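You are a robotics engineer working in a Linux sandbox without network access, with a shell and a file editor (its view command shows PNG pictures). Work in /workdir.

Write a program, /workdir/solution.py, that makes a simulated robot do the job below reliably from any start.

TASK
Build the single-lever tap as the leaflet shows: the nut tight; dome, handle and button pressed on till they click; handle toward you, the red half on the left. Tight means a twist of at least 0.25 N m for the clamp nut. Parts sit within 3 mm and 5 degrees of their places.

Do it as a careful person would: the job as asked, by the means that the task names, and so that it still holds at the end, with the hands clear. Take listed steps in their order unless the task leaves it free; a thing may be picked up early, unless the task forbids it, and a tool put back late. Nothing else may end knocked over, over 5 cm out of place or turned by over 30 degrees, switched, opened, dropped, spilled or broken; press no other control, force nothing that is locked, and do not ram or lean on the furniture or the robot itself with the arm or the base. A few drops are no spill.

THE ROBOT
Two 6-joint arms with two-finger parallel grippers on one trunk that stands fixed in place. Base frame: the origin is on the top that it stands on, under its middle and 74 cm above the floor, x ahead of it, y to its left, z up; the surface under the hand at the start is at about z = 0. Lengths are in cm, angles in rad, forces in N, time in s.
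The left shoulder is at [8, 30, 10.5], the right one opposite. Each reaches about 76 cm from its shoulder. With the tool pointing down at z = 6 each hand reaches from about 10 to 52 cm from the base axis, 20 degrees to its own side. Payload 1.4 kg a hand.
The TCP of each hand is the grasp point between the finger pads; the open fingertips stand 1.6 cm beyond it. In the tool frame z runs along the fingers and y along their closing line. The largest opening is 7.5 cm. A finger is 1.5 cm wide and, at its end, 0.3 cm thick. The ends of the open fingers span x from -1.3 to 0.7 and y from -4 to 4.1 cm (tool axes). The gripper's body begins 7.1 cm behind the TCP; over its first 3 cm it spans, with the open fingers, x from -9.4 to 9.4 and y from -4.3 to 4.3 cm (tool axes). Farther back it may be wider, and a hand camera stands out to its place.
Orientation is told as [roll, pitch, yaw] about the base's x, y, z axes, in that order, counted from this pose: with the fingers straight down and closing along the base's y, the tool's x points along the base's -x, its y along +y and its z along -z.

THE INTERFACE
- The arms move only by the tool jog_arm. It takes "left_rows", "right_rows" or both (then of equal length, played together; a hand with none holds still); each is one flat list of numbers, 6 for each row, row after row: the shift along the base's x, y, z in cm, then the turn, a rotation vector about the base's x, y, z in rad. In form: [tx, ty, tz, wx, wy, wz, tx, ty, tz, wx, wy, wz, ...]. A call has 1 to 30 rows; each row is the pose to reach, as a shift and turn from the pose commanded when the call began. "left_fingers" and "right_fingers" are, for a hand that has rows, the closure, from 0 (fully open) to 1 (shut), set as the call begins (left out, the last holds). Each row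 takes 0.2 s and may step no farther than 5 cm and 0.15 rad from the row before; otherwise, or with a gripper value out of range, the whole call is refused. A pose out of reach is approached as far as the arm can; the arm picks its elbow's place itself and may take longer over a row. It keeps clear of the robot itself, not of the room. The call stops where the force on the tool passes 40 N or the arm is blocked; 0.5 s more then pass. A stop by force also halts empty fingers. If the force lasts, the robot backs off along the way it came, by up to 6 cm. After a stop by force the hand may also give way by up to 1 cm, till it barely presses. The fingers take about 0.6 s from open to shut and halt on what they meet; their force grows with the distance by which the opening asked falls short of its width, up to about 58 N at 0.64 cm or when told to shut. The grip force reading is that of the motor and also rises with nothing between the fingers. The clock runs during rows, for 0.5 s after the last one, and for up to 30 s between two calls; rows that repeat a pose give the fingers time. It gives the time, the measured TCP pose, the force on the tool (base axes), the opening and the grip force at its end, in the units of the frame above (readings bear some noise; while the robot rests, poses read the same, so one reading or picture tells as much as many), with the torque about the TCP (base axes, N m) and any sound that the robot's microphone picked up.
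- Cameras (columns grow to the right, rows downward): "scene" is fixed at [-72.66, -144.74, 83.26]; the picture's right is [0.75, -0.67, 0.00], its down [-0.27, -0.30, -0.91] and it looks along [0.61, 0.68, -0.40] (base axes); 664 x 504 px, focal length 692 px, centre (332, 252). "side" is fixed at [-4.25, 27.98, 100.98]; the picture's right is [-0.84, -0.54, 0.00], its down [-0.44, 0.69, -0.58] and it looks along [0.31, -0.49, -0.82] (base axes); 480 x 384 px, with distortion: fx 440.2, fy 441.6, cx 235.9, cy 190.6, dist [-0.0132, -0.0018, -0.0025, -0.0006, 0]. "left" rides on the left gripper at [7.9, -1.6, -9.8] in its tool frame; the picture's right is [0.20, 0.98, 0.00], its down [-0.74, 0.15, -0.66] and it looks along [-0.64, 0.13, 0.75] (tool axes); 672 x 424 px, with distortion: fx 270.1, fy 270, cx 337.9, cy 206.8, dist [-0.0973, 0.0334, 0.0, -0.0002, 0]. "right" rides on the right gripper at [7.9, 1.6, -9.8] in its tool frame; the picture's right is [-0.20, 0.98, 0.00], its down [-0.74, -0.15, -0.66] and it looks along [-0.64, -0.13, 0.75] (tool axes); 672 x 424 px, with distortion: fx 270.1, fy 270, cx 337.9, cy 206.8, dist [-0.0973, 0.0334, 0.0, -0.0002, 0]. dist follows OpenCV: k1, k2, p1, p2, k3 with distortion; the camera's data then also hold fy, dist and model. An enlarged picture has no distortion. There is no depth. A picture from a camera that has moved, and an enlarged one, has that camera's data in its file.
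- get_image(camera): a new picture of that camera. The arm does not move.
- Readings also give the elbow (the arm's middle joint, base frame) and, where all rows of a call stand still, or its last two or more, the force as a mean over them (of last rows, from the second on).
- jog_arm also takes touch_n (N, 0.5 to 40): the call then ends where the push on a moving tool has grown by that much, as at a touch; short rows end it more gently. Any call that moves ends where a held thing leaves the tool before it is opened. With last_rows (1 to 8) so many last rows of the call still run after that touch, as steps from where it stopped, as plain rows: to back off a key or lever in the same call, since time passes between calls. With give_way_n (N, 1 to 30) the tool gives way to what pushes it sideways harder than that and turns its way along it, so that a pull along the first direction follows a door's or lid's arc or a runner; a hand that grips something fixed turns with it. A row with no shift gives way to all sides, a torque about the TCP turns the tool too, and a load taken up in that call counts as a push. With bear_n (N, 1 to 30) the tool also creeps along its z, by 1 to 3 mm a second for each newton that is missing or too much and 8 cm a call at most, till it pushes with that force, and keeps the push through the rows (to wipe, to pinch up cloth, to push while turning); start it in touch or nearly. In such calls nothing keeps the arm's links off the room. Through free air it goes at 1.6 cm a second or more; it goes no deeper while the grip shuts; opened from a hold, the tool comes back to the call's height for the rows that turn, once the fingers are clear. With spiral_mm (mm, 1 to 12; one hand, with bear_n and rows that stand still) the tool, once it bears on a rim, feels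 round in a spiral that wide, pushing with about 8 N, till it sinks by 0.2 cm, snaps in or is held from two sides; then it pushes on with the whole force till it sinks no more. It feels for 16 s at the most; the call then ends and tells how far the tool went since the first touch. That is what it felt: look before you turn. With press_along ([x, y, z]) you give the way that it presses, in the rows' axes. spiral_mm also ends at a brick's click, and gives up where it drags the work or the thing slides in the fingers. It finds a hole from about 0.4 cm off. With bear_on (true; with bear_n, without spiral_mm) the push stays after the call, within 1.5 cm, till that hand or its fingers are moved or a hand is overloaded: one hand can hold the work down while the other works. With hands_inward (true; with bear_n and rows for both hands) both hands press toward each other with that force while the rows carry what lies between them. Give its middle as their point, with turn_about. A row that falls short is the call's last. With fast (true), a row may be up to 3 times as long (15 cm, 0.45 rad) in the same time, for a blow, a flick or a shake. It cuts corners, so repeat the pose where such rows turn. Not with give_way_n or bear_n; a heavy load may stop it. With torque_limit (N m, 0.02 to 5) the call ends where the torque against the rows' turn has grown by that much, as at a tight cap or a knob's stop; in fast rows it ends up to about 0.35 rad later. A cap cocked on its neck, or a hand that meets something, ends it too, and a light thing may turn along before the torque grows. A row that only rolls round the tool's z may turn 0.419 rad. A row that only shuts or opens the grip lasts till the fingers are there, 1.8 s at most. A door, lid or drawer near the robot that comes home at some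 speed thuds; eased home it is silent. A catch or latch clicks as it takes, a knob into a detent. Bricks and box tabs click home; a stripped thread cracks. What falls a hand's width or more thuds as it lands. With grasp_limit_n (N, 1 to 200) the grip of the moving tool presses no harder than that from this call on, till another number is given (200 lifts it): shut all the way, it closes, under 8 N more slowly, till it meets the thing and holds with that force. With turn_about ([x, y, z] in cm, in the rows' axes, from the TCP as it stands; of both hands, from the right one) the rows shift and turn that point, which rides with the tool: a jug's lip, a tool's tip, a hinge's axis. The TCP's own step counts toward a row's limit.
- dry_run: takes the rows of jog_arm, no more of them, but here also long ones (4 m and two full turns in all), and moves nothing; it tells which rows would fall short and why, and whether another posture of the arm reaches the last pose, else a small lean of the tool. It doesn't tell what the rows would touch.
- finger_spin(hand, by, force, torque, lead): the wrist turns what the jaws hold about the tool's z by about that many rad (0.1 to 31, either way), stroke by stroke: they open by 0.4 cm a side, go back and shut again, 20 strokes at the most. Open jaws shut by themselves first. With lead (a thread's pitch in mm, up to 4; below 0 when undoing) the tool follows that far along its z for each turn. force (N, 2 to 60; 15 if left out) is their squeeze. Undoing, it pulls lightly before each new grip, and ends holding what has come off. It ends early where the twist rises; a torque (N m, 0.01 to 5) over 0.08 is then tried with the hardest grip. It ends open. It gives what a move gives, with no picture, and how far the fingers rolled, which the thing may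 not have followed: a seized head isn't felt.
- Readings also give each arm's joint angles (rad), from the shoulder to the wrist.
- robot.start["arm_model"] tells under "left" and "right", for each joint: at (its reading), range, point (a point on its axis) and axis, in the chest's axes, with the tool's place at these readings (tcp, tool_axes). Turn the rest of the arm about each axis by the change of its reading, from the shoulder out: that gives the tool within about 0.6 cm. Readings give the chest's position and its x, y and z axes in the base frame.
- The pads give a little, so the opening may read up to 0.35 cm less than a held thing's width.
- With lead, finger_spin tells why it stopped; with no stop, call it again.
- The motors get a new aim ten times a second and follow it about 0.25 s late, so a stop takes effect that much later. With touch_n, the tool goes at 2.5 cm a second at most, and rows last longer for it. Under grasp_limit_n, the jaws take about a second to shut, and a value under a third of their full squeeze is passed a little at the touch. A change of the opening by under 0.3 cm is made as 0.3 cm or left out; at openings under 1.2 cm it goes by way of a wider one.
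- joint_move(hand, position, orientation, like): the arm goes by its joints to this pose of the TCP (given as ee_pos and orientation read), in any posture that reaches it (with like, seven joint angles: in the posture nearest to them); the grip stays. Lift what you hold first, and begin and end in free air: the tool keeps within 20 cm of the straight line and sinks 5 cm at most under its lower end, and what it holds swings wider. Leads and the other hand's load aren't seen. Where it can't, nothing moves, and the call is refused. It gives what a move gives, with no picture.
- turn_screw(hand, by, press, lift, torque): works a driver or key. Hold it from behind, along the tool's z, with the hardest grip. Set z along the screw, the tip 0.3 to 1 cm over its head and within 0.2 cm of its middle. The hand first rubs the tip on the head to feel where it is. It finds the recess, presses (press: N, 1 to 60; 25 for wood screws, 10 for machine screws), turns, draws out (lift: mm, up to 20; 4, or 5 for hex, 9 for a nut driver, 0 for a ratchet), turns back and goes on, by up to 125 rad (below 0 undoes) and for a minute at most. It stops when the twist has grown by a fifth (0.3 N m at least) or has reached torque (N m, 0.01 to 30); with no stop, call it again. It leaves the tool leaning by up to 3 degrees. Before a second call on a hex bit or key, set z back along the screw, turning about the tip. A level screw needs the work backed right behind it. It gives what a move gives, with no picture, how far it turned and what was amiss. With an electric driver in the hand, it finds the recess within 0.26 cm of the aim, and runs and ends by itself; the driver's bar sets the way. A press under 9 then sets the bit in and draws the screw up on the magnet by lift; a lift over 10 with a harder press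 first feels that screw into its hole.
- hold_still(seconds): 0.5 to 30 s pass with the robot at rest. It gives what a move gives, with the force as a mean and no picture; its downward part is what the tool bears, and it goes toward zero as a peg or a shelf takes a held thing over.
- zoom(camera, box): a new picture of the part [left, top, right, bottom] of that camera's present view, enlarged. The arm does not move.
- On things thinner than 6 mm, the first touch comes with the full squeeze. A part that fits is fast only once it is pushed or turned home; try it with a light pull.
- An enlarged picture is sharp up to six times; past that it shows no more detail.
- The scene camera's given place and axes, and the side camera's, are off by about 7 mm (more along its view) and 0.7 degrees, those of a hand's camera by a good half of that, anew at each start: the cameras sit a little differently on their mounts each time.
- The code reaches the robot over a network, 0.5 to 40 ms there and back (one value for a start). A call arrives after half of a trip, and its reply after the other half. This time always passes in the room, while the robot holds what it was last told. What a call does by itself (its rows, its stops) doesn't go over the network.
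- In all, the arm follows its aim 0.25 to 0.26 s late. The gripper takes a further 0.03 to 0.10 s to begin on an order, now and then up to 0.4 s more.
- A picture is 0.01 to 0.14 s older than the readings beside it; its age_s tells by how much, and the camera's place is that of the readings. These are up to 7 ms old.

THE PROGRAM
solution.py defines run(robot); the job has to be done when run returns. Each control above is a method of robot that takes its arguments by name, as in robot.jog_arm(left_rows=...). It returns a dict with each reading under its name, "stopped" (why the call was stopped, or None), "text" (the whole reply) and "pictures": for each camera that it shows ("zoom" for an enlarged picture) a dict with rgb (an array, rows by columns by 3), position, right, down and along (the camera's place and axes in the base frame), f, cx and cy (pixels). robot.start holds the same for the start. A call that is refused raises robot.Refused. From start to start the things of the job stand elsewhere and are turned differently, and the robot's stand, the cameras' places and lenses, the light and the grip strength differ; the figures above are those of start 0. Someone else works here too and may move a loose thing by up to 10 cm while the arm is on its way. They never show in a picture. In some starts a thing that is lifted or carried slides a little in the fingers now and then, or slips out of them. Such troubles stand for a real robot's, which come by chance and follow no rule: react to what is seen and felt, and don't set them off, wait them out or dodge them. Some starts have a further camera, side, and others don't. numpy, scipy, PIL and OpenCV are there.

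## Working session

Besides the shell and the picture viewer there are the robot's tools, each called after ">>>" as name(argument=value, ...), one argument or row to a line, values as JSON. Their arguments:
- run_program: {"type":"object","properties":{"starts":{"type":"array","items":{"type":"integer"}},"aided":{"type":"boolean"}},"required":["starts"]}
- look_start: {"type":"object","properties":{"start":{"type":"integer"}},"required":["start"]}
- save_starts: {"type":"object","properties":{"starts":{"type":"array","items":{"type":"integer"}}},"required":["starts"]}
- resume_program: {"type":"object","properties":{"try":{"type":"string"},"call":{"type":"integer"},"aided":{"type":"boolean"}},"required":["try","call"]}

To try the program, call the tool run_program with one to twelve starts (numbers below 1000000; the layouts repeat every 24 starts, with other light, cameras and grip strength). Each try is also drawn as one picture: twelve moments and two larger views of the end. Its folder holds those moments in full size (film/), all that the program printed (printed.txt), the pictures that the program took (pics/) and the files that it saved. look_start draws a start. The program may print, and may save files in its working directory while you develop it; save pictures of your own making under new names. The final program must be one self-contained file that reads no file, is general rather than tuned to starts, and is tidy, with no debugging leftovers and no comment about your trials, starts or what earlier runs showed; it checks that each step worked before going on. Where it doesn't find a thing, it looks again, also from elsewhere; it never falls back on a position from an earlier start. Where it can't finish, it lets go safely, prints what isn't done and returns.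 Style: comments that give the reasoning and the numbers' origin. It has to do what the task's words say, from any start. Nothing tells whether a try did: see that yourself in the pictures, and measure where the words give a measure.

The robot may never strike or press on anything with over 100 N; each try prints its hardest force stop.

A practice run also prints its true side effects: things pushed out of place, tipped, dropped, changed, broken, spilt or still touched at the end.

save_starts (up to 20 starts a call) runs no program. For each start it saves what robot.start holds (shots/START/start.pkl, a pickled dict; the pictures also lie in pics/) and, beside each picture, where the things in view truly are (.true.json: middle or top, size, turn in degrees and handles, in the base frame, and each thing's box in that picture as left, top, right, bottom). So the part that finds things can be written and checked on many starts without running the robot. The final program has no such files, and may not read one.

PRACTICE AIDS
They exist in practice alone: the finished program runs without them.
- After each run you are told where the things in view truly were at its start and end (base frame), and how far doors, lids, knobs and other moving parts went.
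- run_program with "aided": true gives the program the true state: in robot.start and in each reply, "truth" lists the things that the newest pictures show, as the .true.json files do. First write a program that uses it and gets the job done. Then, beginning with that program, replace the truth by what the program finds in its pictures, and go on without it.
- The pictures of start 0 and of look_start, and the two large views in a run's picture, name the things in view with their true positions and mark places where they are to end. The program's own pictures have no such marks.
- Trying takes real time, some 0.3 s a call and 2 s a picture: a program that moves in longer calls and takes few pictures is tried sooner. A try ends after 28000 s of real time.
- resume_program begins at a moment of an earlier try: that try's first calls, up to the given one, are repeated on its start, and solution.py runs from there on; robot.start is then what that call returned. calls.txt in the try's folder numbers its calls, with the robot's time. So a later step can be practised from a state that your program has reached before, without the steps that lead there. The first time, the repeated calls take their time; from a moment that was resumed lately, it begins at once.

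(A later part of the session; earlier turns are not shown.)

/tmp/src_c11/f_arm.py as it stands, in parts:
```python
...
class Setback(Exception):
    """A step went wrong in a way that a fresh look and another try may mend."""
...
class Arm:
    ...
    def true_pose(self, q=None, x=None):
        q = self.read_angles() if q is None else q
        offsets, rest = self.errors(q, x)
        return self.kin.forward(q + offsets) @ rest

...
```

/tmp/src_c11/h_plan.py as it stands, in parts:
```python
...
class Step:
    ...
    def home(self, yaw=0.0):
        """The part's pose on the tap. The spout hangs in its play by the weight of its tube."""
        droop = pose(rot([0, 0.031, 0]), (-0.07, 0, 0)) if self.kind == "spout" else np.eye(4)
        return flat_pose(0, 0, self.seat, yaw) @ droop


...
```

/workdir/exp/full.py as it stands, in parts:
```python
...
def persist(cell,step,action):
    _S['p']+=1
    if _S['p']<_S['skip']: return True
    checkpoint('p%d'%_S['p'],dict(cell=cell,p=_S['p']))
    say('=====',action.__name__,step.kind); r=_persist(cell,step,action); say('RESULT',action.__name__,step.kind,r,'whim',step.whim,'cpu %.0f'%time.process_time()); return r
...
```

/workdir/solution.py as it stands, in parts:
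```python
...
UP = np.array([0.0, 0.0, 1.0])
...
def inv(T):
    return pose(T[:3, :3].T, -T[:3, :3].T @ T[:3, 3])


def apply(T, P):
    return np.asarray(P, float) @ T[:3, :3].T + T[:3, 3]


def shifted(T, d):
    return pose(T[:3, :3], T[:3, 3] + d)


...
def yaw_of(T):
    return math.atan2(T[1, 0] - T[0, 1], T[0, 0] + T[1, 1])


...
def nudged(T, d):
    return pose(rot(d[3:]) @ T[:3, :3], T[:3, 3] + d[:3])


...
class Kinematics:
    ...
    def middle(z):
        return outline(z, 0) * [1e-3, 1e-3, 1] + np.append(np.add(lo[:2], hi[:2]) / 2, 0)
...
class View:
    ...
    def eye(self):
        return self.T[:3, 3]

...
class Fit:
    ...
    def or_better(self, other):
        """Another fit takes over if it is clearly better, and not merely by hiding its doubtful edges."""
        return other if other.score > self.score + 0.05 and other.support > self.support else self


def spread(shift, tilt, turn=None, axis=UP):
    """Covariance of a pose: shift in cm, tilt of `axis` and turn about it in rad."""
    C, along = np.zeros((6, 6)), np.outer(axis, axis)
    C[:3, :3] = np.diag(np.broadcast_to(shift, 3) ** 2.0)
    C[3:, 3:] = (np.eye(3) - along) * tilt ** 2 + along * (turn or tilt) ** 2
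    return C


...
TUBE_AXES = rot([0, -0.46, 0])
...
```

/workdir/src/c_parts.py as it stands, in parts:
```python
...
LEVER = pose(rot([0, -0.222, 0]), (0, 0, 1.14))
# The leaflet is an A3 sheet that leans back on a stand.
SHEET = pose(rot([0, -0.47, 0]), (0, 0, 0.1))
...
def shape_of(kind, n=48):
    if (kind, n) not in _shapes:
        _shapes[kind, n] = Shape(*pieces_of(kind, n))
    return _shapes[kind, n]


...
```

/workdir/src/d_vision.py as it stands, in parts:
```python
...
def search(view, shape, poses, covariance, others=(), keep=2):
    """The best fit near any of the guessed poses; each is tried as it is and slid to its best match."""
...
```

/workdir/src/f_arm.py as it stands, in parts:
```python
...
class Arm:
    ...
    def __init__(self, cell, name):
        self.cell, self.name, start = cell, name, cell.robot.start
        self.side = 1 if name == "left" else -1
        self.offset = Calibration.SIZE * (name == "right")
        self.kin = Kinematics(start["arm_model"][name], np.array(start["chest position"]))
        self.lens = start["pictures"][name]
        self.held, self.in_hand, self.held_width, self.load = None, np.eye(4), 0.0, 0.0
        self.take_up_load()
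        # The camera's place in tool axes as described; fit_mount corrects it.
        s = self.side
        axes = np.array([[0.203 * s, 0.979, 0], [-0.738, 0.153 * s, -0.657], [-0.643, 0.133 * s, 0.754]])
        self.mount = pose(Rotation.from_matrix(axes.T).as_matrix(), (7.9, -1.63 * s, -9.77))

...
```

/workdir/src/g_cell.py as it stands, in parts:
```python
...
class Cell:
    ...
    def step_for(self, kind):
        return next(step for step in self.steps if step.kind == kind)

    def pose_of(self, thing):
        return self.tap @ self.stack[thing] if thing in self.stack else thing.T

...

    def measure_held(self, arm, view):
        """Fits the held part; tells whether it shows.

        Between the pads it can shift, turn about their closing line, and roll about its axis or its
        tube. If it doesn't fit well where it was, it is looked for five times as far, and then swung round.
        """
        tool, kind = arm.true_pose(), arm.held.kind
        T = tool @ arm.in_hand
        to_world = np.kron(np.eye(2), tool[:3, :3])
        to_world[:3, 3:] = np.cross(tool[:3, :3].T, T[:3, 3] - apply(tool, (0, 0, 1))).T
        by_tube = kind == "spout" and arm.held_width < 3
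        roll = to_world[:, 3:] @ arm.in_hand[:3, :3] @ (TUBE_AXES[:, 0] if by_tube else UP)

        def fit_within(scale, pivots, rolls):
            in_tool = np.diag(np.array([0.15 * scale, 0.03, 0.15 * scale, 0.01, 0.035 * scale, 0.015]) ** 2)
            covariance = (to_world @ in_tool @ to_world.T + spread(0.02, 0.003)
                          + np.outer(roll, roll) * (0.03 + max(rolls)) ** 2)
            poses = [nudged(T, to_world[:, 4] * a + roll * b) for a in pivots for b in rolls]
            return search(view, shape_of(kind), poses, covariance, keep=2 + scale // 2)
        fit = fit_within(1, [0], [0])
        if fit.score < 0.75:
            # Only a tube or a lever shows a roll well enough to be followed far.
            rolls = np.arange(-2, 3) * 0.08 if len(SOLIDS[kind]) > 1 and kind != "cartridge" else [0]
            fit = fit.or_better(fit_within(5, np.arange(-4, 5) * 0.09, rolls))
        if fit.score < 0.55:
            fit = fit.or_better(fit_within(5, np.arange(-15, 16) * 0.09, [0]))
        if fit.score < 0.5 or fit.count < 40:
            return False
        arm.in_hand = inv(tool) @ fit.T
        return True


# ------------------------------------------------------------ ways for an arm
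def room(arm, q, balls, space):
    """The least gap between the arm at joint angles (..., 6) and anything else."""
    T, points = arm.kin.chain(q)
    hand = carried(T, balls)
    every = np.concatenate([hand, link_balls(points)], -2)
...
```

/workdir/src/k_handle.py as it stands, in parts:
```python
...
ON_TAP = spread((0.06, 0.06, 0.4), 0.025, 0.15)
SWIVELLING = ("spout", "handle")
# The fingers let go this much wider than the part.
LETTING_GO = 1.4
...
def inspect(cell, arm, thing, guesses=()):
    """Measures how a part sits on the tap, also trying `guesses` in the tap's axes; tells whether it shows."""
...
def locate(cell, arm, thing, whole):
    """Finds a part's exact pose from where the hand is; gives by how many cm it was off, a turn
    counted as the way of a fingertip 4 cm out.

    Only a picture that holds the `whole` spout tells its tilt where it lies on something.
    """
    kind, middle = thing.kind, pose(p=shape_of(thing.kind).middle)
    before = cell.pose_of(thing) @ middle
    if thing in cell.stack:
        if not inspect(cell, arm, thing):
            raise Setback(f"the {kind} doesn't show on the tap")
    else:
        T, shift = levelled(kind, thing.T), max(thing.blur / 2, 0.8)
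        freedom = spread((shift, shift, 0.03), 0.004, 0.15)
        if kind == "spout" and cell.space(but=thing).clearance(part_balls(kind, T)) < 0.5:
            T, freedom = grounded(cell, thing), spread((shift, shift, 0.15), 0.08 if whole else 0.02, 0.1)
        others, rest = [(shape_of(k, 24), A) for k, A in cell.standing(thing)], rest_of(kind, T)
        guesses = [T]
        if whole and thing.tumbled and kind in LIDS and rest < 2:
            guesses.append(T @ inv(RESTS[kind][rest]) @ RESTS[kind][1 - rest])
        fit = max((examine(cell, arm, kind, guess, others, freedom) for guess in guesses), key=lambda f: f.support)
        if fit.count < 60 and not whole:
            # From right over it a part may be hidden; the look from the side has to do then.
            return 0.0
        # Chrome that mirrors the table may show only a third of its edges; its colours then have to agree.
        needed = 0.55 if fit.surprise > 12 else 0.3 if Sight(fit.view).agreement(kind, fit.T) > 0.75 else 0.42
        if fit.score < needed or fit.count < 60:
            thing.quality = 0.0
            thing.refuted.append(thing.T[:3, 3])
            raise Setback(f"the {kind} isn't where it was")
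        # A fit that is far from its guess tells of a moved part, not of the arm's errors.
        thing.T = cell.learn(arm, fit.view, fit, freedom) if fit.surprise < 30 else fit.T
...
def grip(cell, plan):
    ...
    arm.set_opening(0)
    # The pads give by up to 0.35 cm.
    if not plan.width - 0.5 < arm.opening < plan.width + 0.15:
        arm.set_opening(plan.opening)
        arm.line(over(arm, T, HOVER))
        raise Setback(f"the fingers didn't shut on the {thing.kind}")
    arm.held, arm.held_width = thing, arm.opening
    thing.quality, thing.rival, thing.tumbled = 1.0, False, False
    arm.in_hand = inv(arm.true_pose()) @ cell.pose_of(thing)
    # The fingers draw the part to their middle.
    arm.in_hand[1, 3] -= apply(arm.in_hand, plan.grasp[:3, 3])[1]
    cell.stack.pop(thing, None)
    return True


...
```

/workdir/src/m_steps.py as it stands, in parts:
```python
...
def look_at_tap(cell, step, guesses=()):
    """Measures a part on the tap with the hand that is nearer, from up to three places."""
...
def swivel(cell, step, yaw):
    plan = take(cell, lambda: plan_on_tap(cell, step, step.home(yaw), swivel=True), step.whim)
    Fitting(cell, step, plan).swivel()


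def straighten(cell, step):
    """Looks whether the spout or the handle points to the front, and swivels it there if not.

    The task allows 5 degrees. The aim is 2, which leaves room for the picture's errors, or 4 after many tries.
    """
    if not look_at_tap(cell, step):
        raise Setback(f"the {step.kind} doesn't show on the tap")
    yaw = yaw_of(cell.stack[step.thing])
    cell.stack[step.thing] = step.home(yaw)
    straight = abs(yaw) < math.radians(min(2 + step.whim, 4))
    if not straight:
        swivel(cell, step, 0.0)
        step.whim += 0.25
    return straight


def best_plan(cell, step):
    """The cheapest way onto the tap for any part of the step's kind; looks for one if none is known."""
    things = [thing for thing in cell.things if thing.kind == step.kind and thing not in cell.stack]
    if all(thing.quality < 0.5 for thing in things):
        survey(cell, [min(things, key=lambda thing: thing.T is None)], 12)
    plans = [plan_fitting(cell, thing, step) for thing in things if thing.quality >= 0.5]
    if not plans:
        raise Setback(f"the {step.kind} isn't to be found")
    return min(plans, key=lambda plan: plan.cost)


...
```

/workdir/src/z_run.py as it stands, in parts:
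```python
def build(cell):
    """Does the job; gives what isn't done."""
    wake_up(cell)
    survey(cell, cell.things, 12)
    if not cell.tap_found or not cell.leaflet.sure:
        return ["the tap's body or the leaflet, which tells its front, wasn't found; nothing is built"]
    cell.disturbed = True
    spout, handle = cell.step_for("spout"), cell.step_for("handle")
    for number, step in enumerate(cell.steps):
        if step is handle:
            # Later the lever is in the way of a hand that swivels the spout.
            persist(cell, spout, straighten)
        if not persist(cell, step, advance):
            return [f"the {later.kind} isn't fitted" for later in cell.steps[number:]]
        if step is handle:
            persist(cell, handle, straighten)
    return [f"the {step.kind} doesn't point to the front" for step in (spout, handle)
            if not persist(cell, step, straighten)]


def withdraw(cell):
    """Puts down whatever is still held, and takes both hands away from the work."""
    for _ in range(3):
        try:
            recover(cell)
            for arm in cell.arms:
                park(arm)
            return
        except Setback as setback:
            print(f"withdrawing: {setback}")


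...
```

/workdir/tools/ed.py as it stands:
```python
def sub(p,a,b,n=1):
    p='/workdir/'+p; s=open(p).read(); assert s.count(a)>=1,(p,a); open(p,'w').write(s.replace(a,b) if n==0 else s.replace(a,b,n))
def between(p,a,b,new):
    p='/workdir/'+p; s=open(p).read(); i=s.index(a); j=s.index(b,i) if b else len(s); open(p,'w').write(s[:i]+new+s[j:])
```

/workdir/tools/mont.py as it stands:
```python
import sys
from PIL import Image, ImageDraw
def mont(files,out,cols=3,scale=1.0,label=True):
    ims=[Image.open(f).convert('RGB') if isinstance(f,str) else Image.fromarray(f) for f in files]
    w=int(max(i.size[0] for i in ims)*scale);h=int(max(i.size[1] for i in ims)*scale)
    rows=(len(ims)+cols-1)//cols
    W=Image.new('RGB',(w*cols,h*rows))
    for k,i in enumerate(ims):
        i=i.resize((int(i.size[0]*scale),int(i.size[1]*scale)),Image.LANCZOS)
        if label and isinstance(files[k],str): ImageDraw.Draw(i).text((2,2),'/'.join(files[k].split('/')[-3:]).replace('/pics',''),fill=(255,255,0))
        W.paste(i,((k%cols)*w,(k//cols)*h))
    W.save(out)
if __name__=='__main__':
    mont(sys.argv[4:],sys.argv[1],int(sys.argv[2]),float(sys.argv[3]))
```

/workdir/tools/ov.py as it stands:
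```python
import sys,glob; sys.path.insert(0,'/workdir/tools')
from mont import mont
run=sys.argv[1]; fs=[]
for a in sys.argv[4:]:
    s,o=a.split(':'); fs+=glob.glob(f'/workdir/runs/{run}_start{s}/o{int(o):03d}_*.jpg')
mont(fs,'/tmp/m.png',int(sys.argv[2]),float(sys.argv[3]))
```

```bash
cd /workdir; awk '/===== straighten handle/,/RESULT straighten handle/' runs/035_start17/out.txt | grep -v "steady\|CHECK\|plan \|fit tap\|SCAN\|view " | cut -c1-150 | head -64;  awk '/1132s\] GRIP spout/,/SETBACK/' runs/035_start17/out.txt | cut -c1-150
```

```text
[727 1417s] ===== straighten handle
[729 1419s]    fit handle score 0.82 n 144 surprise 0 [-0.    0.01 -0.01 -0.24  0.16 -1.68]  o164
[729 1419s] inspected handle True [ 0.01 -0.   12.69  0.29  0.05  2.6 ]
[729 1419s]    TRUE tap handle [34.1, 21.6, 14.4] yaw -132.0 tilt 0 [12.7, 16.1]
[729 1419s] SWIVEL handle 0.00
[732 1421s]    fit handle score 0.82 n 145 surprise 0 [-0.01  0.   -0.01 -0.21  0.1   0.01]  o167
[732 1421s] inspected handle True [ 0.01  0.   12.69  0.22  0.07  2.6 ]
[732 1421s]    TRUE tap handle [34.1, 21.6, 14.4] yaw -132.0 tilt 0 [12.7, 16.1]
[732 1421s] located handle off 0.02 [37.3  19.47 12.69]
[732 1421s]    TRUE tap handle [34.1, 21.6, 14.4] yaw -132.0 tilt 0 [12.7, 16.1]
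[732 1421s] GRIP handle left cost 0.8 final lean 0.79 open 6.3 at [50.02 29.16] target [ 0.   0.  12.7  0. ]
[735 1428s]    fit handle score 0.74 n 179 surprise 0 [-0.    0.04 -0.07  0.47  0.23  0.5 ]  o169
[735 1428s] inspected handle True [ 0.03 -0.02 12.61  0.03 -0.41  3.1 ]
[735 1428s]    TRUE tap handle [34.1, 21.6, 14.4] yaw -132.0 tilt 0 [12.7, 16.1]
[735 1428s] located handle off 0.05 [37.3  19.5  12.61]
[735 1428s]    TRUE tap handle [34.1, 21.6, 14.4] yaw -132.0 tilt 0 [12.7, 16.1]
[738 1436s] gripped True 4.39 50.9 [ 0.36 -0.32  2.17  0.55  1.68  0.13] [-0.05 -0.03  0.02  0.    0.18 -0.12]
[738 1436s] SWIVEL handle
[739 1439s]   play to 12.61 F 0 turn 0.00: z 12.57 [ 0.03  0.   -0.65  0.1   2.5 ] F [-1.6, -4.9, 1.1] M [0.69, -0.21, 0.92] op 4.39
[739 1439s] LET_GO handle [37.34 19.47 12.57]
[741 1442s] done swivel True
[741 1442s]    TRUE tap handle [34.1, 21.6, 14.4] yaw -132.0 tilt 0 [12.7, 16.1]
[743 1445s]    fit handle score 0.80 n 147 surprise 0 [-0.01  0.01 -0.02 -0.18  0.05 -2.58]  o171
[743 1445s] inspected handle True [ 0.01  0.   12.68  0.17  0.08  2.58]
[743 1445s]    TRUE tap handle [34.1, 21.6, 14.4] yaw -132.0 tilt 0 [12.7, 16.1]
[743 1445s] SWIVEL handle 0.00
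[746 1447s]    fit handle score 0.83 n 147 surprise 0 [-0.02 -0.01 -0.02 -0.04  0.02 -0.11]  o174
[746 1447s] inspected handle True [ 0.    0.02 12.68  0.05  0.01  2.47]
[746 1447s]    TRUE tap handle [34.1, 21.6, 14.4] yaw -132.0 tilt 0 [12.7, 16.1]
[746 1447s] located handle off 0.02 [37.29 19.46 12.68]
[746 1447s]    TRUE tap handle [34.1, 21.6, 14.4] yaw -132.0 tilt 0 [12.7, 16.1]
[746 1447s] GRIP handle left cost 0.8 final lean 0.79 open 6.3 at [50.02 29.16] target [ 0.   0.  12.7  0. ]
[749 1454s]    fit handle score 0.76 n 178 surprise 1 [-0.    0.05 -0.08  0.35  0.09  0.36]  o176
[749 1454s] inspected handle True [ 0.03 -0.01 12.61 -0.15 -0.3   2.83]
[749 1454s]    TRUE tap handle [34.1, 21.6, 14.4] yaw -132.0 tilt 0 [12.7, 16.1]
[749 1454s] located handle off 0.06 [37.29 19.5  12.61]
[749 1454s]    TRUE tap handle [34.1, 21.6, 14.4] yaw -132.0 tilt 0 [12.7, 16.1]
[752 1462s] gripped True 4.39 50.9 [ 0.36 -0.32  2.17  0.55  1.67  0.13] [-0.05 -0.03 -0.01  0.18  0.11 -0.01]
[752 1462s] SWIVEL handle
[753 1464s]   play to 12.61 F 0 turn 0.00: z 12.58 [-0.    0.02 -0.24  0.11  2.38] F [-0.8, -5.3, -0.4] M [0.69, -0.16, 0.79] op 4.39
[753 1464s] LET_GO handle [37.31 19.48 12.58]
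[755 1468s] done swivel True
[755 1468s]    TRUE tap handle [34.1, 21.6, 14.4] yaw -132.0 tilt 0 [12.7, 16.1]
[757 1471s]    fit handle score 0.81 n 147 surprise 0 [-0.01  0.   -0.01 -0.07  0.09 -0.9 ]  o178
[757 1471s] inspected handle True [ 0.01  0.   12.68  0.11 -0.02  2.53]
[757 1471s]    TRUE tap handle [34.1, 21.6, 14.4] yaw -132.0 tilt 0 [12.7, 16.1]
[757 1471s] SWIVEL handle 0.00
[760 1473s]    fit handle score 0.82 n 147 surprise 0 [-0.02 -0.02 -0.01  0.02  0.04 -0.12]  o181
[760 1473s] inspected handle True [ 0.    0.03 12.69  0.02 -0.04  2.42]
[760 1473s]    TRUE tap handle [34.1, 21.6, 14.4] yaw -132.0 tilt 0 [12.7, 16.1]
[760 1473s] located handle off 0.02 [37.29 19.45 12.69]
[760 1473s]    TRUE tap handle [34.1, 21.6, 14.4] yaw -132.0 tilt 0 [12.7, 16.1]
[760 1473s] GRIP handle left cost 1.0 final lean 0.69 open 3.4 at [50.02 29.16] target [ 0.   0.  12.7  0. ]
[763 1479s]    fit handle score 0.85 n 124 surprise 0 [ 0.01 -0.01  0.   -0.16  0.16 -0.85]  o183
[763 1479s] inspected handle True [-0.01  0.02 12.69  0.24 -0.04  3.29]
[763 1479s]    TRUE tap handle [34.1, 21.6, 14.4] yaw -132.0 tilt 0 [12.7, 16.1]
[763 1479s] located handle off 0.06 [37.3  19.44 12.69]
[763 1479s]    TRUE tap handle [34.1, 21.6, 14.4] yaw -132.0 tilt 0 [12.7, 16.1]
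[766 1487s] gripped True 1.72 51.0 [ 0.05 -0.38  2.08  0.93  1.15 -0.53] [-0.01  0.    0.06 -0.15 -0.22  0.13]
[766 1487s] SWIVEL handle
[767 1490s]   TEXT jog_arm heard: pop
[767 1490s]   play to 12.69 F 0 turn 0.00: z 12.65 [-0.08 -0.04 -0.44  0.86  1.36] F [-0.5, -1.3, 0.5] M [0.04, 0.04, 0.03] op 1.74
[767 1490s] LET_GO handle [37.24 19.42 12.65]
[768 1491s]   TEXT jog_arm heard: snap
[596 1132s] GRIP spout left cost 0.8 final lean 0.44 open 3.9 at [38.15 31.2 ] target [-0.06 -0.03  3.35  0.45]
[599 1139s]   steady [ 0.05 -0.14  0.24 -0.44 -0.24  0.03]
[600 1139s]    fit tap score 0.92 n 462 surprise 1 [-0.02  0.01 -0.06  0.05  0.04  0.02]  o106
[600 1139s]    fit spout score 0.40 n 153 surprise 0 [ 0.    0.01 -0.02 -0.05  0.21  0.43]  o107
[600 1139s] inspected spout False [-0.09 -0.    3.21 -0.29 -0.34 -0.57]
[600 1139s]    TRUE tap spout [31.1, 24.9, 7.7] yaw -136.0 tilt 2 [2.9, 12.5]
[600 1139s] SETBACK the spout doesn't show on the tap
```

```bash
cd /workdir; awk '/===== advance handle/,/RESULT advance handle/' runs/035_start17/out.txt | grep -v "CHECK\|plan \|SCAN\|view " | cut -c1-150;  awk '/1490s\] LET_GO handle/,/RESULT/' runs/035_start17/out.txt | cut -c1-150; grep -l "heard: pop" runs/*/out.txt
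```

```text
[696 1362s] ===== advance handle
[699 1366s] located handle off 0.11 [50.01 29.25 -0.  ]
[699 1366s]    TRUE tap handle [46.2, 30.2, 1.7] yaw -106.0 tilt 0 [0.0, 3.4]
[699 1366s] GRIP handle left cost 1.3 final lean 0.36 open 6.3 at [50.01 29.25] target [ 0.  -0.  12.7 -0. ]
[701 1372s]   steady [-0.08  0.   -0.13 -0.08  0.37 -0.02]
[702 1372s] located handle off 0.08 [50.02 29.16 -0.01]
[702 1372s]    TRUE tap handle [46.2, 30.2, 1.7] yaw -106.0 tilt 0 [0.0, 3.4]
[703 1375s]   steady [ 0.09  0.03  0.06  0.01 -0.21  0.01]
[704 1378s]   steady [ 0.1   0.    0.12  0.07 -0.36  0.03]
[705 1381s]   steady [-0.04  0.05 -0.02  0.03  0.16  0.01]
[706 1382s] gripped True 4.38 50.6 [0.01 0.53 1.58 0.72 1.56 0.02] [ 0.04  0.01 -0.01 -0.08 -0.2   0.05]
[707 1386s]   steady [-0.3   0.06 -0.32  0.01  0.92 -0.  ]
[708 1386s]    fit handle score 0.85 n 139 surprise 1 [ 0.07 -0.01 -0.11 -0.09  0.14 -0.33]  o149
[708 1386s]    TRUE tap handle [45.8, 30.3, 6.4] yaw -106.0 tilt 1 [4.6, 8.2]
[708 1386s] APPROACH handle
[710 1389s]    fit handle score 0.91 n 139 surprise 1 [ 0.11 -0.05 -0.07 -0.18 -0.06 -0.54]  o150
[710 1389s]    TRUE tap handle [34.3, 21.8, 20.0] yaw -134.0 tilt 1 [18.2, 21.8]
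[711 1389s]    fit tap score 0.87 n 452 surprise 1 [-0.11 -0.02 -0.03 -0.03  0.14 -0.04]  o151
[712 1393s]   steady [ 0.1  -0.01  0.03 -0.18 -0.07 -0.01]
[713 1393s]    fit handle score 0.71 n 267 surprise 1 [ 0.08 -0.05 -0.06 -0.62 -0.67 -1.04]  o152
[713 1393s]    fit handle score 0.72 n 264 surprise 0 [ 0.    0.01 -0.08  1.9   3.72  3.44]  o153
[713 1393s]    fit tap score 0.81 n 247 surprise 0 [-0.   -0.05 -0.01 -0.08  0.04 -0.01]  o154
[713 1393s]   see z 15.48 [ 0.17 -0.05 -0.72 -0.78 -1.04] F [-0.6, 1.0, -1.2] M [0.03, 0.01, 0.03] op 4.38
[713 1393s] done approach False
[713 1393s]    TRUE tap handle [34.1, 21.7, 17.3] yaw -134.0 tilt 1 [15.6, 19.1]
[713 1393s] SLIDE_ON handle 14.0
[714 1396s]   steady [ 0.06  0.02  0.07 -0.   -0.25 -0.06]
[715 1396s]    fit handle score 0.71 n 258 surprise 0 [ 0.02 -0.01 -0.02 -0.09 -0.08 -0.17]  o155
[715 1396s]    fit handle score 0.71 n 258 surprise 0 [-0.07  0.06 -0.05  2.33  4.41  4.43]  o156
[715 1396s]    fit tap score 0.82 n 270 surprise 0 [-0.    0.02 -0.    0.06  0.04  0.  ]  o157
[715 1396s]   see z 14.46 [ 0.09  0.   -0.15 -0.37 -0.23] F [-0.4, -0.3, 0.0] M [-0.04, -0.01, 0.02] op 4.38
[716 1400s]   steady [ 0.   -0.02  0.01  0.09  0.16 -0.06]
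[717 1400s]    fit handle score 0.70 n 260 surprise 0 [ 0.   -0.   -0.    0.04  0.01  0.03]  o158
[717 1400s]    fit handle score 0.70 n 260 surprise 0 [ 0.01 -0.   -0.    0.03  0.    0.02]  o159
[717 1400s]    fit tap score 0.81 n 270 surprise 1 [ 0.03 -0.02  0.02  0.03 -0.02 -0.  ]  o160
[717 1400s]   see z 14.39 [-0.02  0.01  0.11  0.2  -0.02] F [2.8, -0.2, 0.0] M [-0.04, 0.0, 0.01] op 4.38
[718 1404s]   play to 13.90 F 4 turn 0.00: z 13.25 [ 0.11 -0.05 -0.05  0.62 -0.02] F [1.4, -1.5, -1.2] M [-0.03, 0.01, -0.01] op 4.38
[719 1406s]   play to 12.85 F 0 turn 0.00: z 12.92 [ 0.12 -0.1  -0.2  -0.37 -0.03] F [0.9, 0.0, -1.2] M [-0.03, 0.06, -0.08] op 4.38
[719 1406s] done slide_on False
[719 1406s]    TRUE tap handle [34.0, 21.6, 14.9] yaw -132.0 tilt 1 [13.1, 16.7]
[719 1406s] PRESS handle
[720 1407s]   play to 12.85 F 12 turn 0.00: z 12.57 [ 0.09 -0.05 -0.18  0.26  0.04] F [0.0, -0.1, 8.8] M [-0.09, -0.09, 0.01] op 4.38
[721 1409s]   play to 12.85 F 18 turn 0.00: z 12.51 [ 0.05 -0.05 -0.03  0.45  0.01] F [0.1, -0.5, 15.1] M [-0.08, -0.15, 0.0] op 4.38
[722 1410s]   TEXT jog_arm heard: snap
[722 1410s]   play to 12.85 F 24 turn 0.00: z 12.23 [-0.13 -0.01  0.16  0.93 -0.18] F [0.9, 2.0, 19.9] M [-0.2, -0.17, -0.11] op 4.37
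[723 1412s]   play to 12.70 F 0 turn 0.00: z 12.51 [ 0.17 -0.1  -0.4  -0.18 -0.19] F [-0.4, 0.5, -3.0] M [-0.05, 0.06, -0.07] op 4.37
[723 1412s] done press True
[723 1412s]    TRUE tap handle [34.1, 21.6, 14.4] yaw -132.0 tilt 0 [12.7, 16.1]
[723 1412s] LET_GO handle [37.48 19.37 12.51]
[727 1417s]    fit tap score 0.80 n 552 surprise 2 [-0.14  0.   -0.08  0.03  0.26 -0.05]  o161
[727 1417s]    fit handle score 0.81 n 146 surprise 0 [-0.02 -0.01 -0.    0.11  0.05 -0.88]  o162
[727 1417s] inspected handle True [ 0.    0.02 12.7  -0.04 -0.11  2.56]
[727 1417s]    TRUE tap handle [34.1, 21.6, 14.4] yaw -132.0 tilt 0 [12.7, 16.1]
[727 1417s] RESULT advance handle True whim 0.0 cpu 188
[767 1490s] LET_GO handle [37.24 19.42 12.65]
[768 1491s]   TEXT jog_arm heard: snap
[769 1493s] done swivel True
[769 1493s]    TRUE tap handle [34.1, 21.6, 14.5] yaw -134.0 tilt 0 [12.7, 16.2]
[770 1494s] view handle left [34.04 24.06 24.07] lean 0.63
[771 1494s]    fit tap score 0.75 n 371 surprise 3 [-0.14  0.05 -0.09  0.12  0.17 -0.08]  o184
[771 1494s]    fit handle score 0.82 n 163 surprise 0 [-0.   -0.04  0.01  0.11  0.16  0.65]  o185
[771 1494s] inspected handle True [-0.02  0.03 12.72  0.04 -0.19  0.65]
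[771 1494s]    TRUE tap handle [34.1, 21.6, 14.5] yaw -134.0 tilt 0 [12.7, 16.2]
[771 1494s] RESULT straighten handle True whim 0.75 cpu 198
runs/035_start17/out.txt
```

```bash
cd /workdir; python tools/ov.py 035 2 1.0 17:149 17:150 17:158 17:162
```

```text
(no output)
```

View /tmp/m.png

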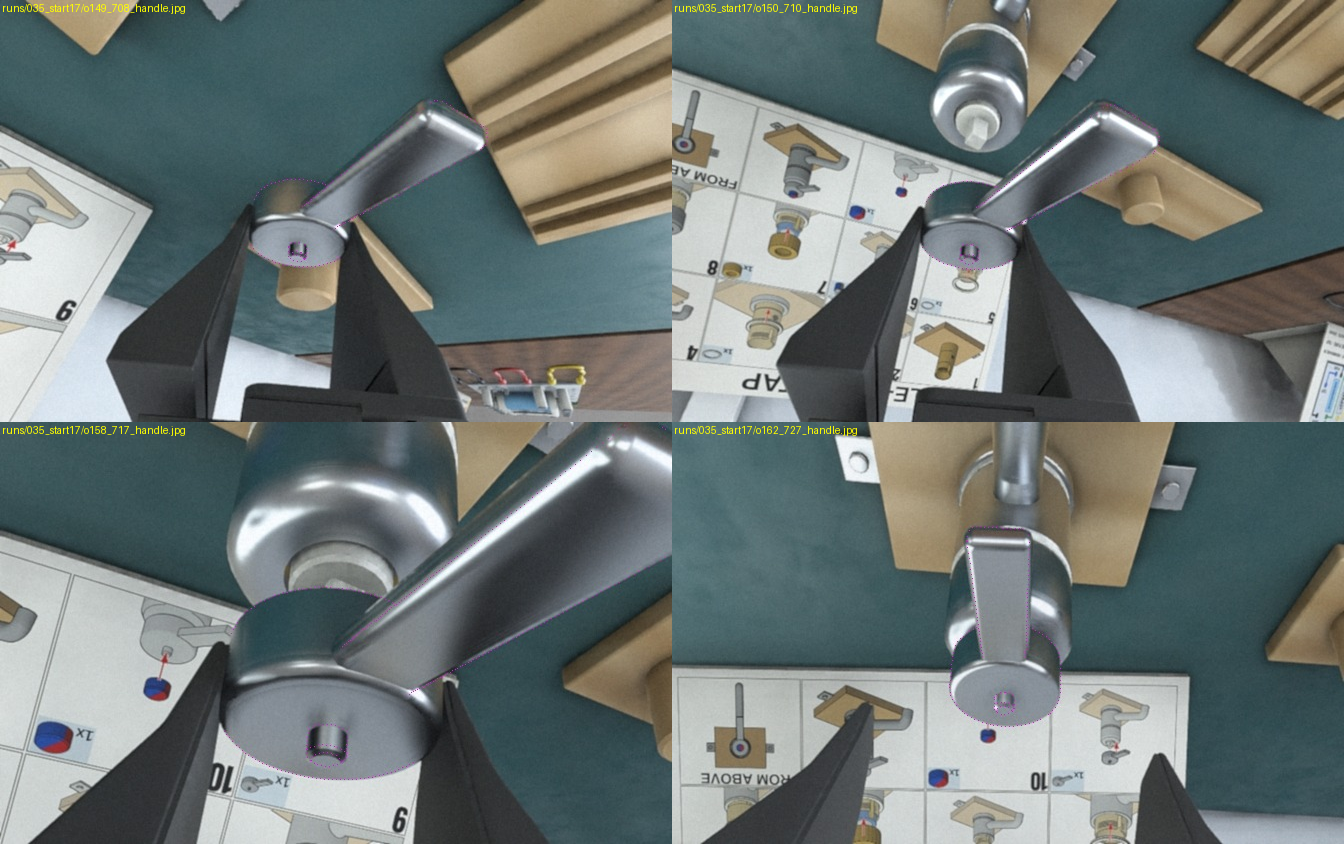

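```bash
cd /workdir; python - <<'E'
import glob,re,numpy as np
np.set_printoptions(precision=2,suppress=True)
for f in sorted(glob.glob('runs/02[3-9]_*/out.txt')+glob.glob('runs/03*/out.txt')):
    L=open(f).read().splitlines()
    for kind in ('handle','button','cartridge'):
        on=False; out=None
        for i,l in enumerate(L):
            if '===== advance '+kind in l: on=True; d=[]; g=False
            if not on: continue
            if 'gripped True' in l: g=True; d=[]; lean=[x for x in L[:i] if 'GRIP' in x][-1].split('lean')[1].split()[0]
            m=re.search(r'fit %s score ([\d.]+) n \d+ surprise \d+ \[(.*?)\]'%kind,l)
            if g and m and 'fit '+kind not in L[i-1]: d.append(np.array(m[2].split(),float))
            if 'LET_GO' in l: g=False
            if 'inspected '+kind in l:
                print(f.split('/')[1],kind,'lean',lean,'n',len(d),'sum',np.sum(d,0),'first',d[0][[0,1,2,5]] if d else '','| end yaw',l.split()[-1],'true',L[i+1].split('yaw')[1].split()[0] if 'TRUE' in L[i+1] else ''); on=False
E
```

```text
023_start1 cartridge lean 0.72 n 4 sum [-0.01 -0.07  0.03  0.94 -0.18  0.08] first [ 0.02 -0.06  0.   -0.2 ] | end yaw ] true -91.0
023_start10 cartridge lean 0.36 n 5 sum [-0.1  -0.17  0.13 -0.95 -0.29  0.26] first [-0.03 -0.12  0.02 -0.32] | end yaw -0.32] true -91.0
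023_start11 handle lean 0.36 n 4 sum [ 0.11  0.03 -0.08 -0.19  0.45 -1.93] first [ 0.02  0.05 -0.03 -1.48] | end yaw 0.76] true -89.0
023_start11 button lean 0.36 n 5 sum [-0.02  0.05  0.01 -0.44  0.27 -0.19] first [-0.06  0.04  0.05 -0.17] | end yaw 0.85] true -89.0
023_start11 cartridge lean 0.82 n 8 sum [ 0.01 -0.06  0.19 -0.75 -0.36  0.4 ] first [ 0.03 -0.09  0.18  0.29] | end yaw -0.96] true -90.0
023_start12 handle lean 0.36 n 5 sum [-0.19  0.1   0.13 -0.08  1.06 -0.48] first [-0.1   0.01  0.07  0.13] | end yaw 0.09] true -134.0
023_start12 button lean 0.72 n 5 sum [-0.02 -0.06  0.23 -0.58  0.4  -0.28] first [-0.04 -0.04  0.24 -0.19] | end yaw -0.16] true -135.0
023_start12 cartridge lean 0.48 n 4 sum [ 0.04 -0.03  0.02 -1.3  -1.69  0.1 ] first [ 0.07 -0.04 -0.05  0.05] | end yaw -0.17] true -135.0
023_start4 handle lean 0.36 n 5 sum [ 0.07 -0.08 -0.04 -0.58  0.23  0.53] first [0.01 0.01 0.03 0.24] | end yaw -0.25] true -136.0
023_start4 button lean 0.48 n 6 sum [-0.06 -0.07  0.05 -0.33  0.13  0.42] first [-0.07  0.01  0.09  0.38] | end yaw -1.07] true -136.0
023_start4 cartridge lean 0.36 n 8 sum [-0.08 -0.17  0.22 -1.87 -0.43  0.31] first [ 0.01 -0.16  0.11 -1.38] | end yaw 0.23] true -135.0
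026_start8 handle lean 0.36 n 7 sum [-0.1  -0.03  0.12 -1.87  1.23 -0.62] first [ 0.06 -0.05  0.03 -2.6 ] | end yaw 1.95] true -132.0
026_start8 button lean 0.36 n 5 sum [-0.01  0.01  0.25 -0.51  0.42  0.69] first [-0.02  0.01  0.27  0.52] | end yaw 1.87] true -133.0
026_start8 cartridge lean 0.24 n 4 sum [-0.15 -0.11  0.15 -1.11  1.11 -0.71] first [-0.11 -0.09  0.07 -0.49] | end yaw 0.78] true -134.0
028_start0 handle lean 0.36 n 5 sum [-0.   -0.01  0.1  -0.97 -1.07 -1.64] first [-0.02  0.04  0.08 -0.32] | end yaw 1.25] true -88.0
028_start0 button lean 0.60 n 8 sum [-0.04 -0.07 -0.02  0.24  0.2  -0.89] first [-0.05 -0.11 -0.01 -0.2 ] | end yaw 0.89] true -89.0
028_start0 cartridge lean 0.72 n 7 sum [ 0.1   0.03  0.06 -0.24 -1.62  0.  ] first [0.08 0.04 0.02 0.08] | end yaw -0.61] true -90.0
029_start25 cartridge lean 0.72 n 7 sum [-0.05 -0.01  0.13  1.41 -0.75  0.02] first [-0.02 -0.    0.06 -0.31] | end yaw -0.24] true -91.0
029_start26 handle lean 0.36 n 4 sum [-0.09  0.12  0.05  0.28  0.52  1.18] first [-0.1   0.14  0.04 -0.01] | end yaw -1.96] true -137.0
029_start26 button lean 0.36 n 5 sum [-0.04 -0.08  0.18  0.01  0.26  0.4 ] first [-0.05 -0.07  0.19  0.28] | end yaw -1.74] true -137.0
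029_start26 cartridge lean 0.36 n 5 sum [-0.06 -0.12  0.27 -2.1  -1.08  0.06] first [-0.01 -0.11  0.18 -0.06] | end yaw ] true -135.0
029_start27 handle lean 0.36 n 5 sum [-0.06 -0.08  0.08 -2.32 -0.48 -1.29] first [ 0.1  -0.12 -0.04 -1.74] | end yaw 1.96] true -132.0
029_start27 button lean 0.36 n 6 sum [ 0.05 -0.04  0.1   0.3  -0.05  1.09] first [ 0.02 -0.03  0.13  0.92] | end yaw ] true -132.0
029_start27 cartridge lean 0.36 n 5 sum [-0.07 -0.13  0.25 -1.9  -0.38 -1.68] first [-0.02 -0.12  0.17  0.03] | end yaw 1.29] true -134.0
029_start30 handle lean 0.36 n 4 sum [ 0.11  0.06 -0.14 -0.08  0.06 -0.2 ] first [ 0.05  0.03 -0.11 -0.26] | end yaw -0.24] true -90.0
029_start30 button lean 0.72 n 6 sum [ 0.   -0.02  0.   -0.95  0.22  0.2 ] first [-0.    0.    0.02  0.11] | end yaw 4.26] true -86.0
029_start30 cartridge lean 0.36 n 5 sum [-0.09 -0.12  0.32 -1.26 -0.48  0.55] first [-0.   -0.08  0.18  0.05] | end yaw ] true -90.0
029_start34 handle lean 0.36 n 8 sum [ 0.08  0.1  -0.17  1.34 -0.12 -0.53] first [ 0.04  0.09 -0.13 -0.07] | end yaw -1.17] true -91.0
029_start34 button lean 0.36 n 5 sum [-0.01  0.05  0.06 -0.    0.14  0.12] first [-0.04  0.03  0.09 -0.04] | end yaw -1.98] true -92.0
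029_start34 cartridge lean 0.36 n 7 sum [-0.07 -0.17  0.12 -0.73 -0.36 -0.01] first [ 0.01 -0.12  0.02 -0.92] | end yaw -0.58] true -91.0
029_start37 handle lean 0.36 n 8 sum [ 0.11  0.04 -0.13 -0.26 -0.69 -1.67] first [ 0.    0.03 -0.04 -0.64] | end yaw 0.49] true -89.0
029_start37 button lean 0.36 n 7 sum [ 0.07 -0.02 -0.12  0.    0.15  0.51] first [ 0.   -0.03 -0.06  0.28] | end yaw 0.58] true -90.0
029_start37 cartridge lean 0.60 n 6 sum [-0.01 -0.17 -0.42 -2.44 -0.64 -3.1 ] first [-0.02 -0.16  0.21 -0.36] | end yaw -0.47] true -90.0
035_start17 handle lean 0.36 n 5 sum [ 0.28 -0.12 -0.26 -0.94 -0.66 -2.05] first [ 0.07 -0.01 -0.11 -0.33] | end yaw 2.56] true -132.0
035_start17 button lean 0.95 n 7 sum [ 0.03 -0.07  0.24 -1.    0.9  -0.08] first [-0.05  0.01  0.21 -0.05] | end yaw 0.47] true -135.0
035_start17 cartridge lean 0.91 n 4 sum [ 0.1  -0.2  -0.27 -2.75  2.01 -0.04] first [ 0.05 -0.05 -0.27 -0.49] | end yaw -0.52] true -135.0
```

```bash
cd /workdir; python - <<'E'
import sys; sys.path.insert(0,'tools')
from ed import *
between('src/g_cell.py','''    def measure_held(self, arm, view):''','''# ------------------------------------------------------------ ways for an arm''','''    def measure_held(self, arm, view):
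        """Fits the held part; tells whether it shows.

        Between the pads it can shift, turn about their closing line, and roll about its axis or its
        tube. If it doesn't fit well where it was, it is looked for five times as far, and then swung round.
        Each fit starts from how the part was gripped, or lay after its last slide, so that the small
        errors of the fits can't add up.
        """
        tool, kind = arm.true_pose(), arm.held.kind
        T = tool @ arm.as_gripped
        to_world = np.kron(np.eye(2), tool[:3, :3])
        to_world[:3, 3:] = np.cross(tool[:3, :3].T, T[:3, 3] - apply(tool, (0, 0, 1))).T
        by_tube = kind == "spout" and arm.held_width < 3
        roll = to_world[:, 3:] @ arm.as_gripped[:3, :3] @ (TUBE_AXES[:, 0] if by_tube else UP)

        def fit_within(scale, pivots, rolls):
            in_tool = np.diag(np.array([0.15 * scale, 0.03, 0.15 * scale, 0.01, 0.035 * scale, 0.01]) ** 2)
            covariance = (to_world @ in_tool @ to_world.T + spread(0.02, 0.003)
                          + np.outer(roll, roll) * (0.01 * scale + 0.02 * by_tube + max(rolls) / 2) ** 2)
            poses = [nudged(T, to_world[:, 4] * a + roll * b) for a in pivots for b in rolls]
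            return search(view, shape_of(kind), poses, covariance, keep=2 + scale // 2)
        fit = near = fit_within(1, [0], [0])
        if fit.score < 0.75:
            # Only a tube or a lever shows a roll well enough to be followed far.
            rolls = np.arange(-2, 3) * 0.08 if kind in LEVERED else [0]
            fit = fit.or_better(fit_within(5, np.arange(-4, 5) * 0.09, rolls))
        if fit.score < 0.55:
            fit = fit.or_better(fit_within(5, np.arange(-15, 16) * 0.09, [0]))
        if fit.score < 0.5 or fit.count < 40:
            return False
        arm.in_hand = inv(tool) @ fit.T
        if fit is not near or fit.surprise > 8:
            arm.as_gripped = arm.in_hand
        return True


''')
sub('src/f_arm.py','''        self.held, self.in_hand, self.held_width, self.load = None, np.eye(4), 0.0, 0.0
''','''        self.held, self.held_width, self.load = None, 0.0, 0.0
        self.in_hand = self.as_gripped = np.eye(4)
''')
sub('src/k_handle.py','''    arm.in_hand = inv(arm.true_pose()) @ cell.pose_of(thing)
    # The fingers draw the part to their middle.
    arm.in_hand[1, 3] -= apply(arm.in_hand, plan.grasp[:3, 3])[1]
''','''    T = inv(arm.true_pose()) @ cell.pose_of(thing)
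    # The fingers draw the part to their middle.
    arm.in_hand = arm.as_gripped = shifted(T, (0, -apply(T, plan.grasp[:3, 3])[1], 0))
''')
sub('src/k_handle.py','SWIVELLING = ("spout", "handle")\n','')
import re
s=open('src/k_handle.py').read().replace('SWIVELLING','LEVERED'); open('src/k_handle.py','w').write(s)
sub('src/c_parts.py','''# The leaflet is an A3''','''# These stand far out from their axis.
LEVERED = ("spout", "handle")
# The leaflet is an A3''')
sub('src/k_handle.py','''        if not inspect(cell, arm, thing):
''','''        if not inspect(cell, arm, thing) and whole:
''')
sub('src/k_handle.py','''    Only a picture that holds the `whole` spout tells its tilt where it lies on something.
''','''    Only a picture that holds the `whole` spout tells its tilt where it lies on something. From right
    over it a part may be hidden; the look from the side has to do then.
''')
sub('src/k_handle.py','''            # From right over it a part may be hidden; the look from the side has to do then.
''','')
between('src/m_steps.py','''def straighten(cell, step):''','''def best_plan''','''def straighten(cell, spout):
    """Looks whether the spout points to the front, and swivels it there if not.

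    The task allows 5 degrees. The aim is 2, which leaves room for the picture's errors, or 4 after many tries.
    """
    if not look_at_tap(cell, spout):
        raise Setback("the spout doesn't show on the tap")
    yaw = yaw_of(cell.stack[spout.thing])
    cell.stack[spout.thing] = spout.home(yaw)
    straight = abs(yaw) < math.radians(min(2 + spout.whim, 4))
    if not straight:
        swivel(cell, spout, 0.0)
        spout.whim += 0.25
    return straight


''')
between('src/z_run.py','''    spout, handle = cell.step_for''','''def withdraw''','''    spout = cell.step_for("spout")
    for number, step in enumerate(cell.steps):
        if step.kind == "handle":
            # Later the lever is in the way of a hand that swivels the spout.
            persist(cell, spout, straighten)
        if not persist(cell, step, advance):
            return [f"the {later.kind} isn't fitted" for later in cell.steps[number:]]
    persist(cell, spout, straighten)
    # What has clicked is fast, and isn't forced round.
    return [f"the {step.kind} sits askew" for step in cell.steps
            if step.part.keyed and abs(yaw_of(cell.stack[step.thing])) > math.radians(5)]


''')
E
grep -n "lever" src/h_plan.py; echo -n "" > forget.txt; python tools/build.py exp/dev.py exp/full.py; python -m pyflakes solution.py 2>/dev/null | head; python tools/plans.py 11 | tail -12
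```

```text
102:            # Across the lever: its width, or its thickness for when it lies on a side.
11 17s base:l1.6(0.60) glid:r1.4(0.36) spou:l5.6(0.49)>[36,4 tip 0.00 r1]l1.8(0.88) glid:r1.5(0.36) cart:r5.2(0.20)>[40,-40 tip 0.00 r0]r1.3(0.36) nut:r3.9(0.60n) dome:r1.2(0.36) hand:r1.5(0.36) butt:r2.5(0.36)
```

```bash
cd /workdir; python - <<'E'
import sys; sys.path.insert(0,'tools')
from ed import *
sub('src/g_cell.py','''            covariance = (to_world @ in_tool @ to_world.T + spread(0.02, 0.003)
                          + np.outer(roll, roll) * (0.01 * scale + 0.02 * by_tube + max(rolls) / 2) ** 2)
''','''            # The handle's turn showed better on the table than it does from so close.
            rolled = 0.01 * scale + 0.02 * (kind != "handle") + max(rolls) / 2
            covariance = to_world @ in_tool @ to_world.T + spread(0.02, 0.003) + np.outer(roll, roll) * rolled ** 2
''')
E
python tools/build.py exp/dev.py exp/full.py; cat > /tmp/lint.py <<'E'
import ast,builtins,sys
src=open(sys.argv[1]).read(); t=ast.parse(src)
names={n.id for n in ast.walk(t) if isinstance(n,ast.Name) and isinstance(n.ctx,ast.Load)}
defs={n.id for n in ast.walk(t) if isinstance(n,ast.Name) and not isinstance(n.ctx,ast.Load)}|{n.name for n in ast.walk(t) if isinstance(n,(ast.FunctionDef,ast.ClassDef))}|{n.arg for n in ast.walk(t) if isinstance(n,ast.arg)}|{(a.asname or a.name) for n in ast.walk(t) if isinstance(n,(ast.Import,ast.ImportFrom)) for a in n.names}|{n.name for n in ast.walk(t) if isinstance(n,ast.ExceptHandler)}
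attrs={n.attr for n in ast.walk(t) if isinstance(n,ast.Attribute) and isinstance(n.ctx,ast.Load)}
stores={n.attr for n in ast.walk(t) if isinstance(n,ast.Attribute) and not isinstance(n.ctx,ast.Load)}
print('undefined',names-defs-set(dir(builtins))); print('unused',defs-names-attrs-{None,'run','__init__'}); print('attrs never read',stores-attrs)
print('long',[i+1 for i,l in enumerate(src.splitlines()) if len(l)>120])
E
cp /tmp/lint.py tools/lint.py; cat src/*.py > /tmp/all.py; python tools/lint.py /tmp/all.py
```

```text
undefined set()
unused {'_'}
attrs never read set()
long [223, 1613, 1998, 2570]
```

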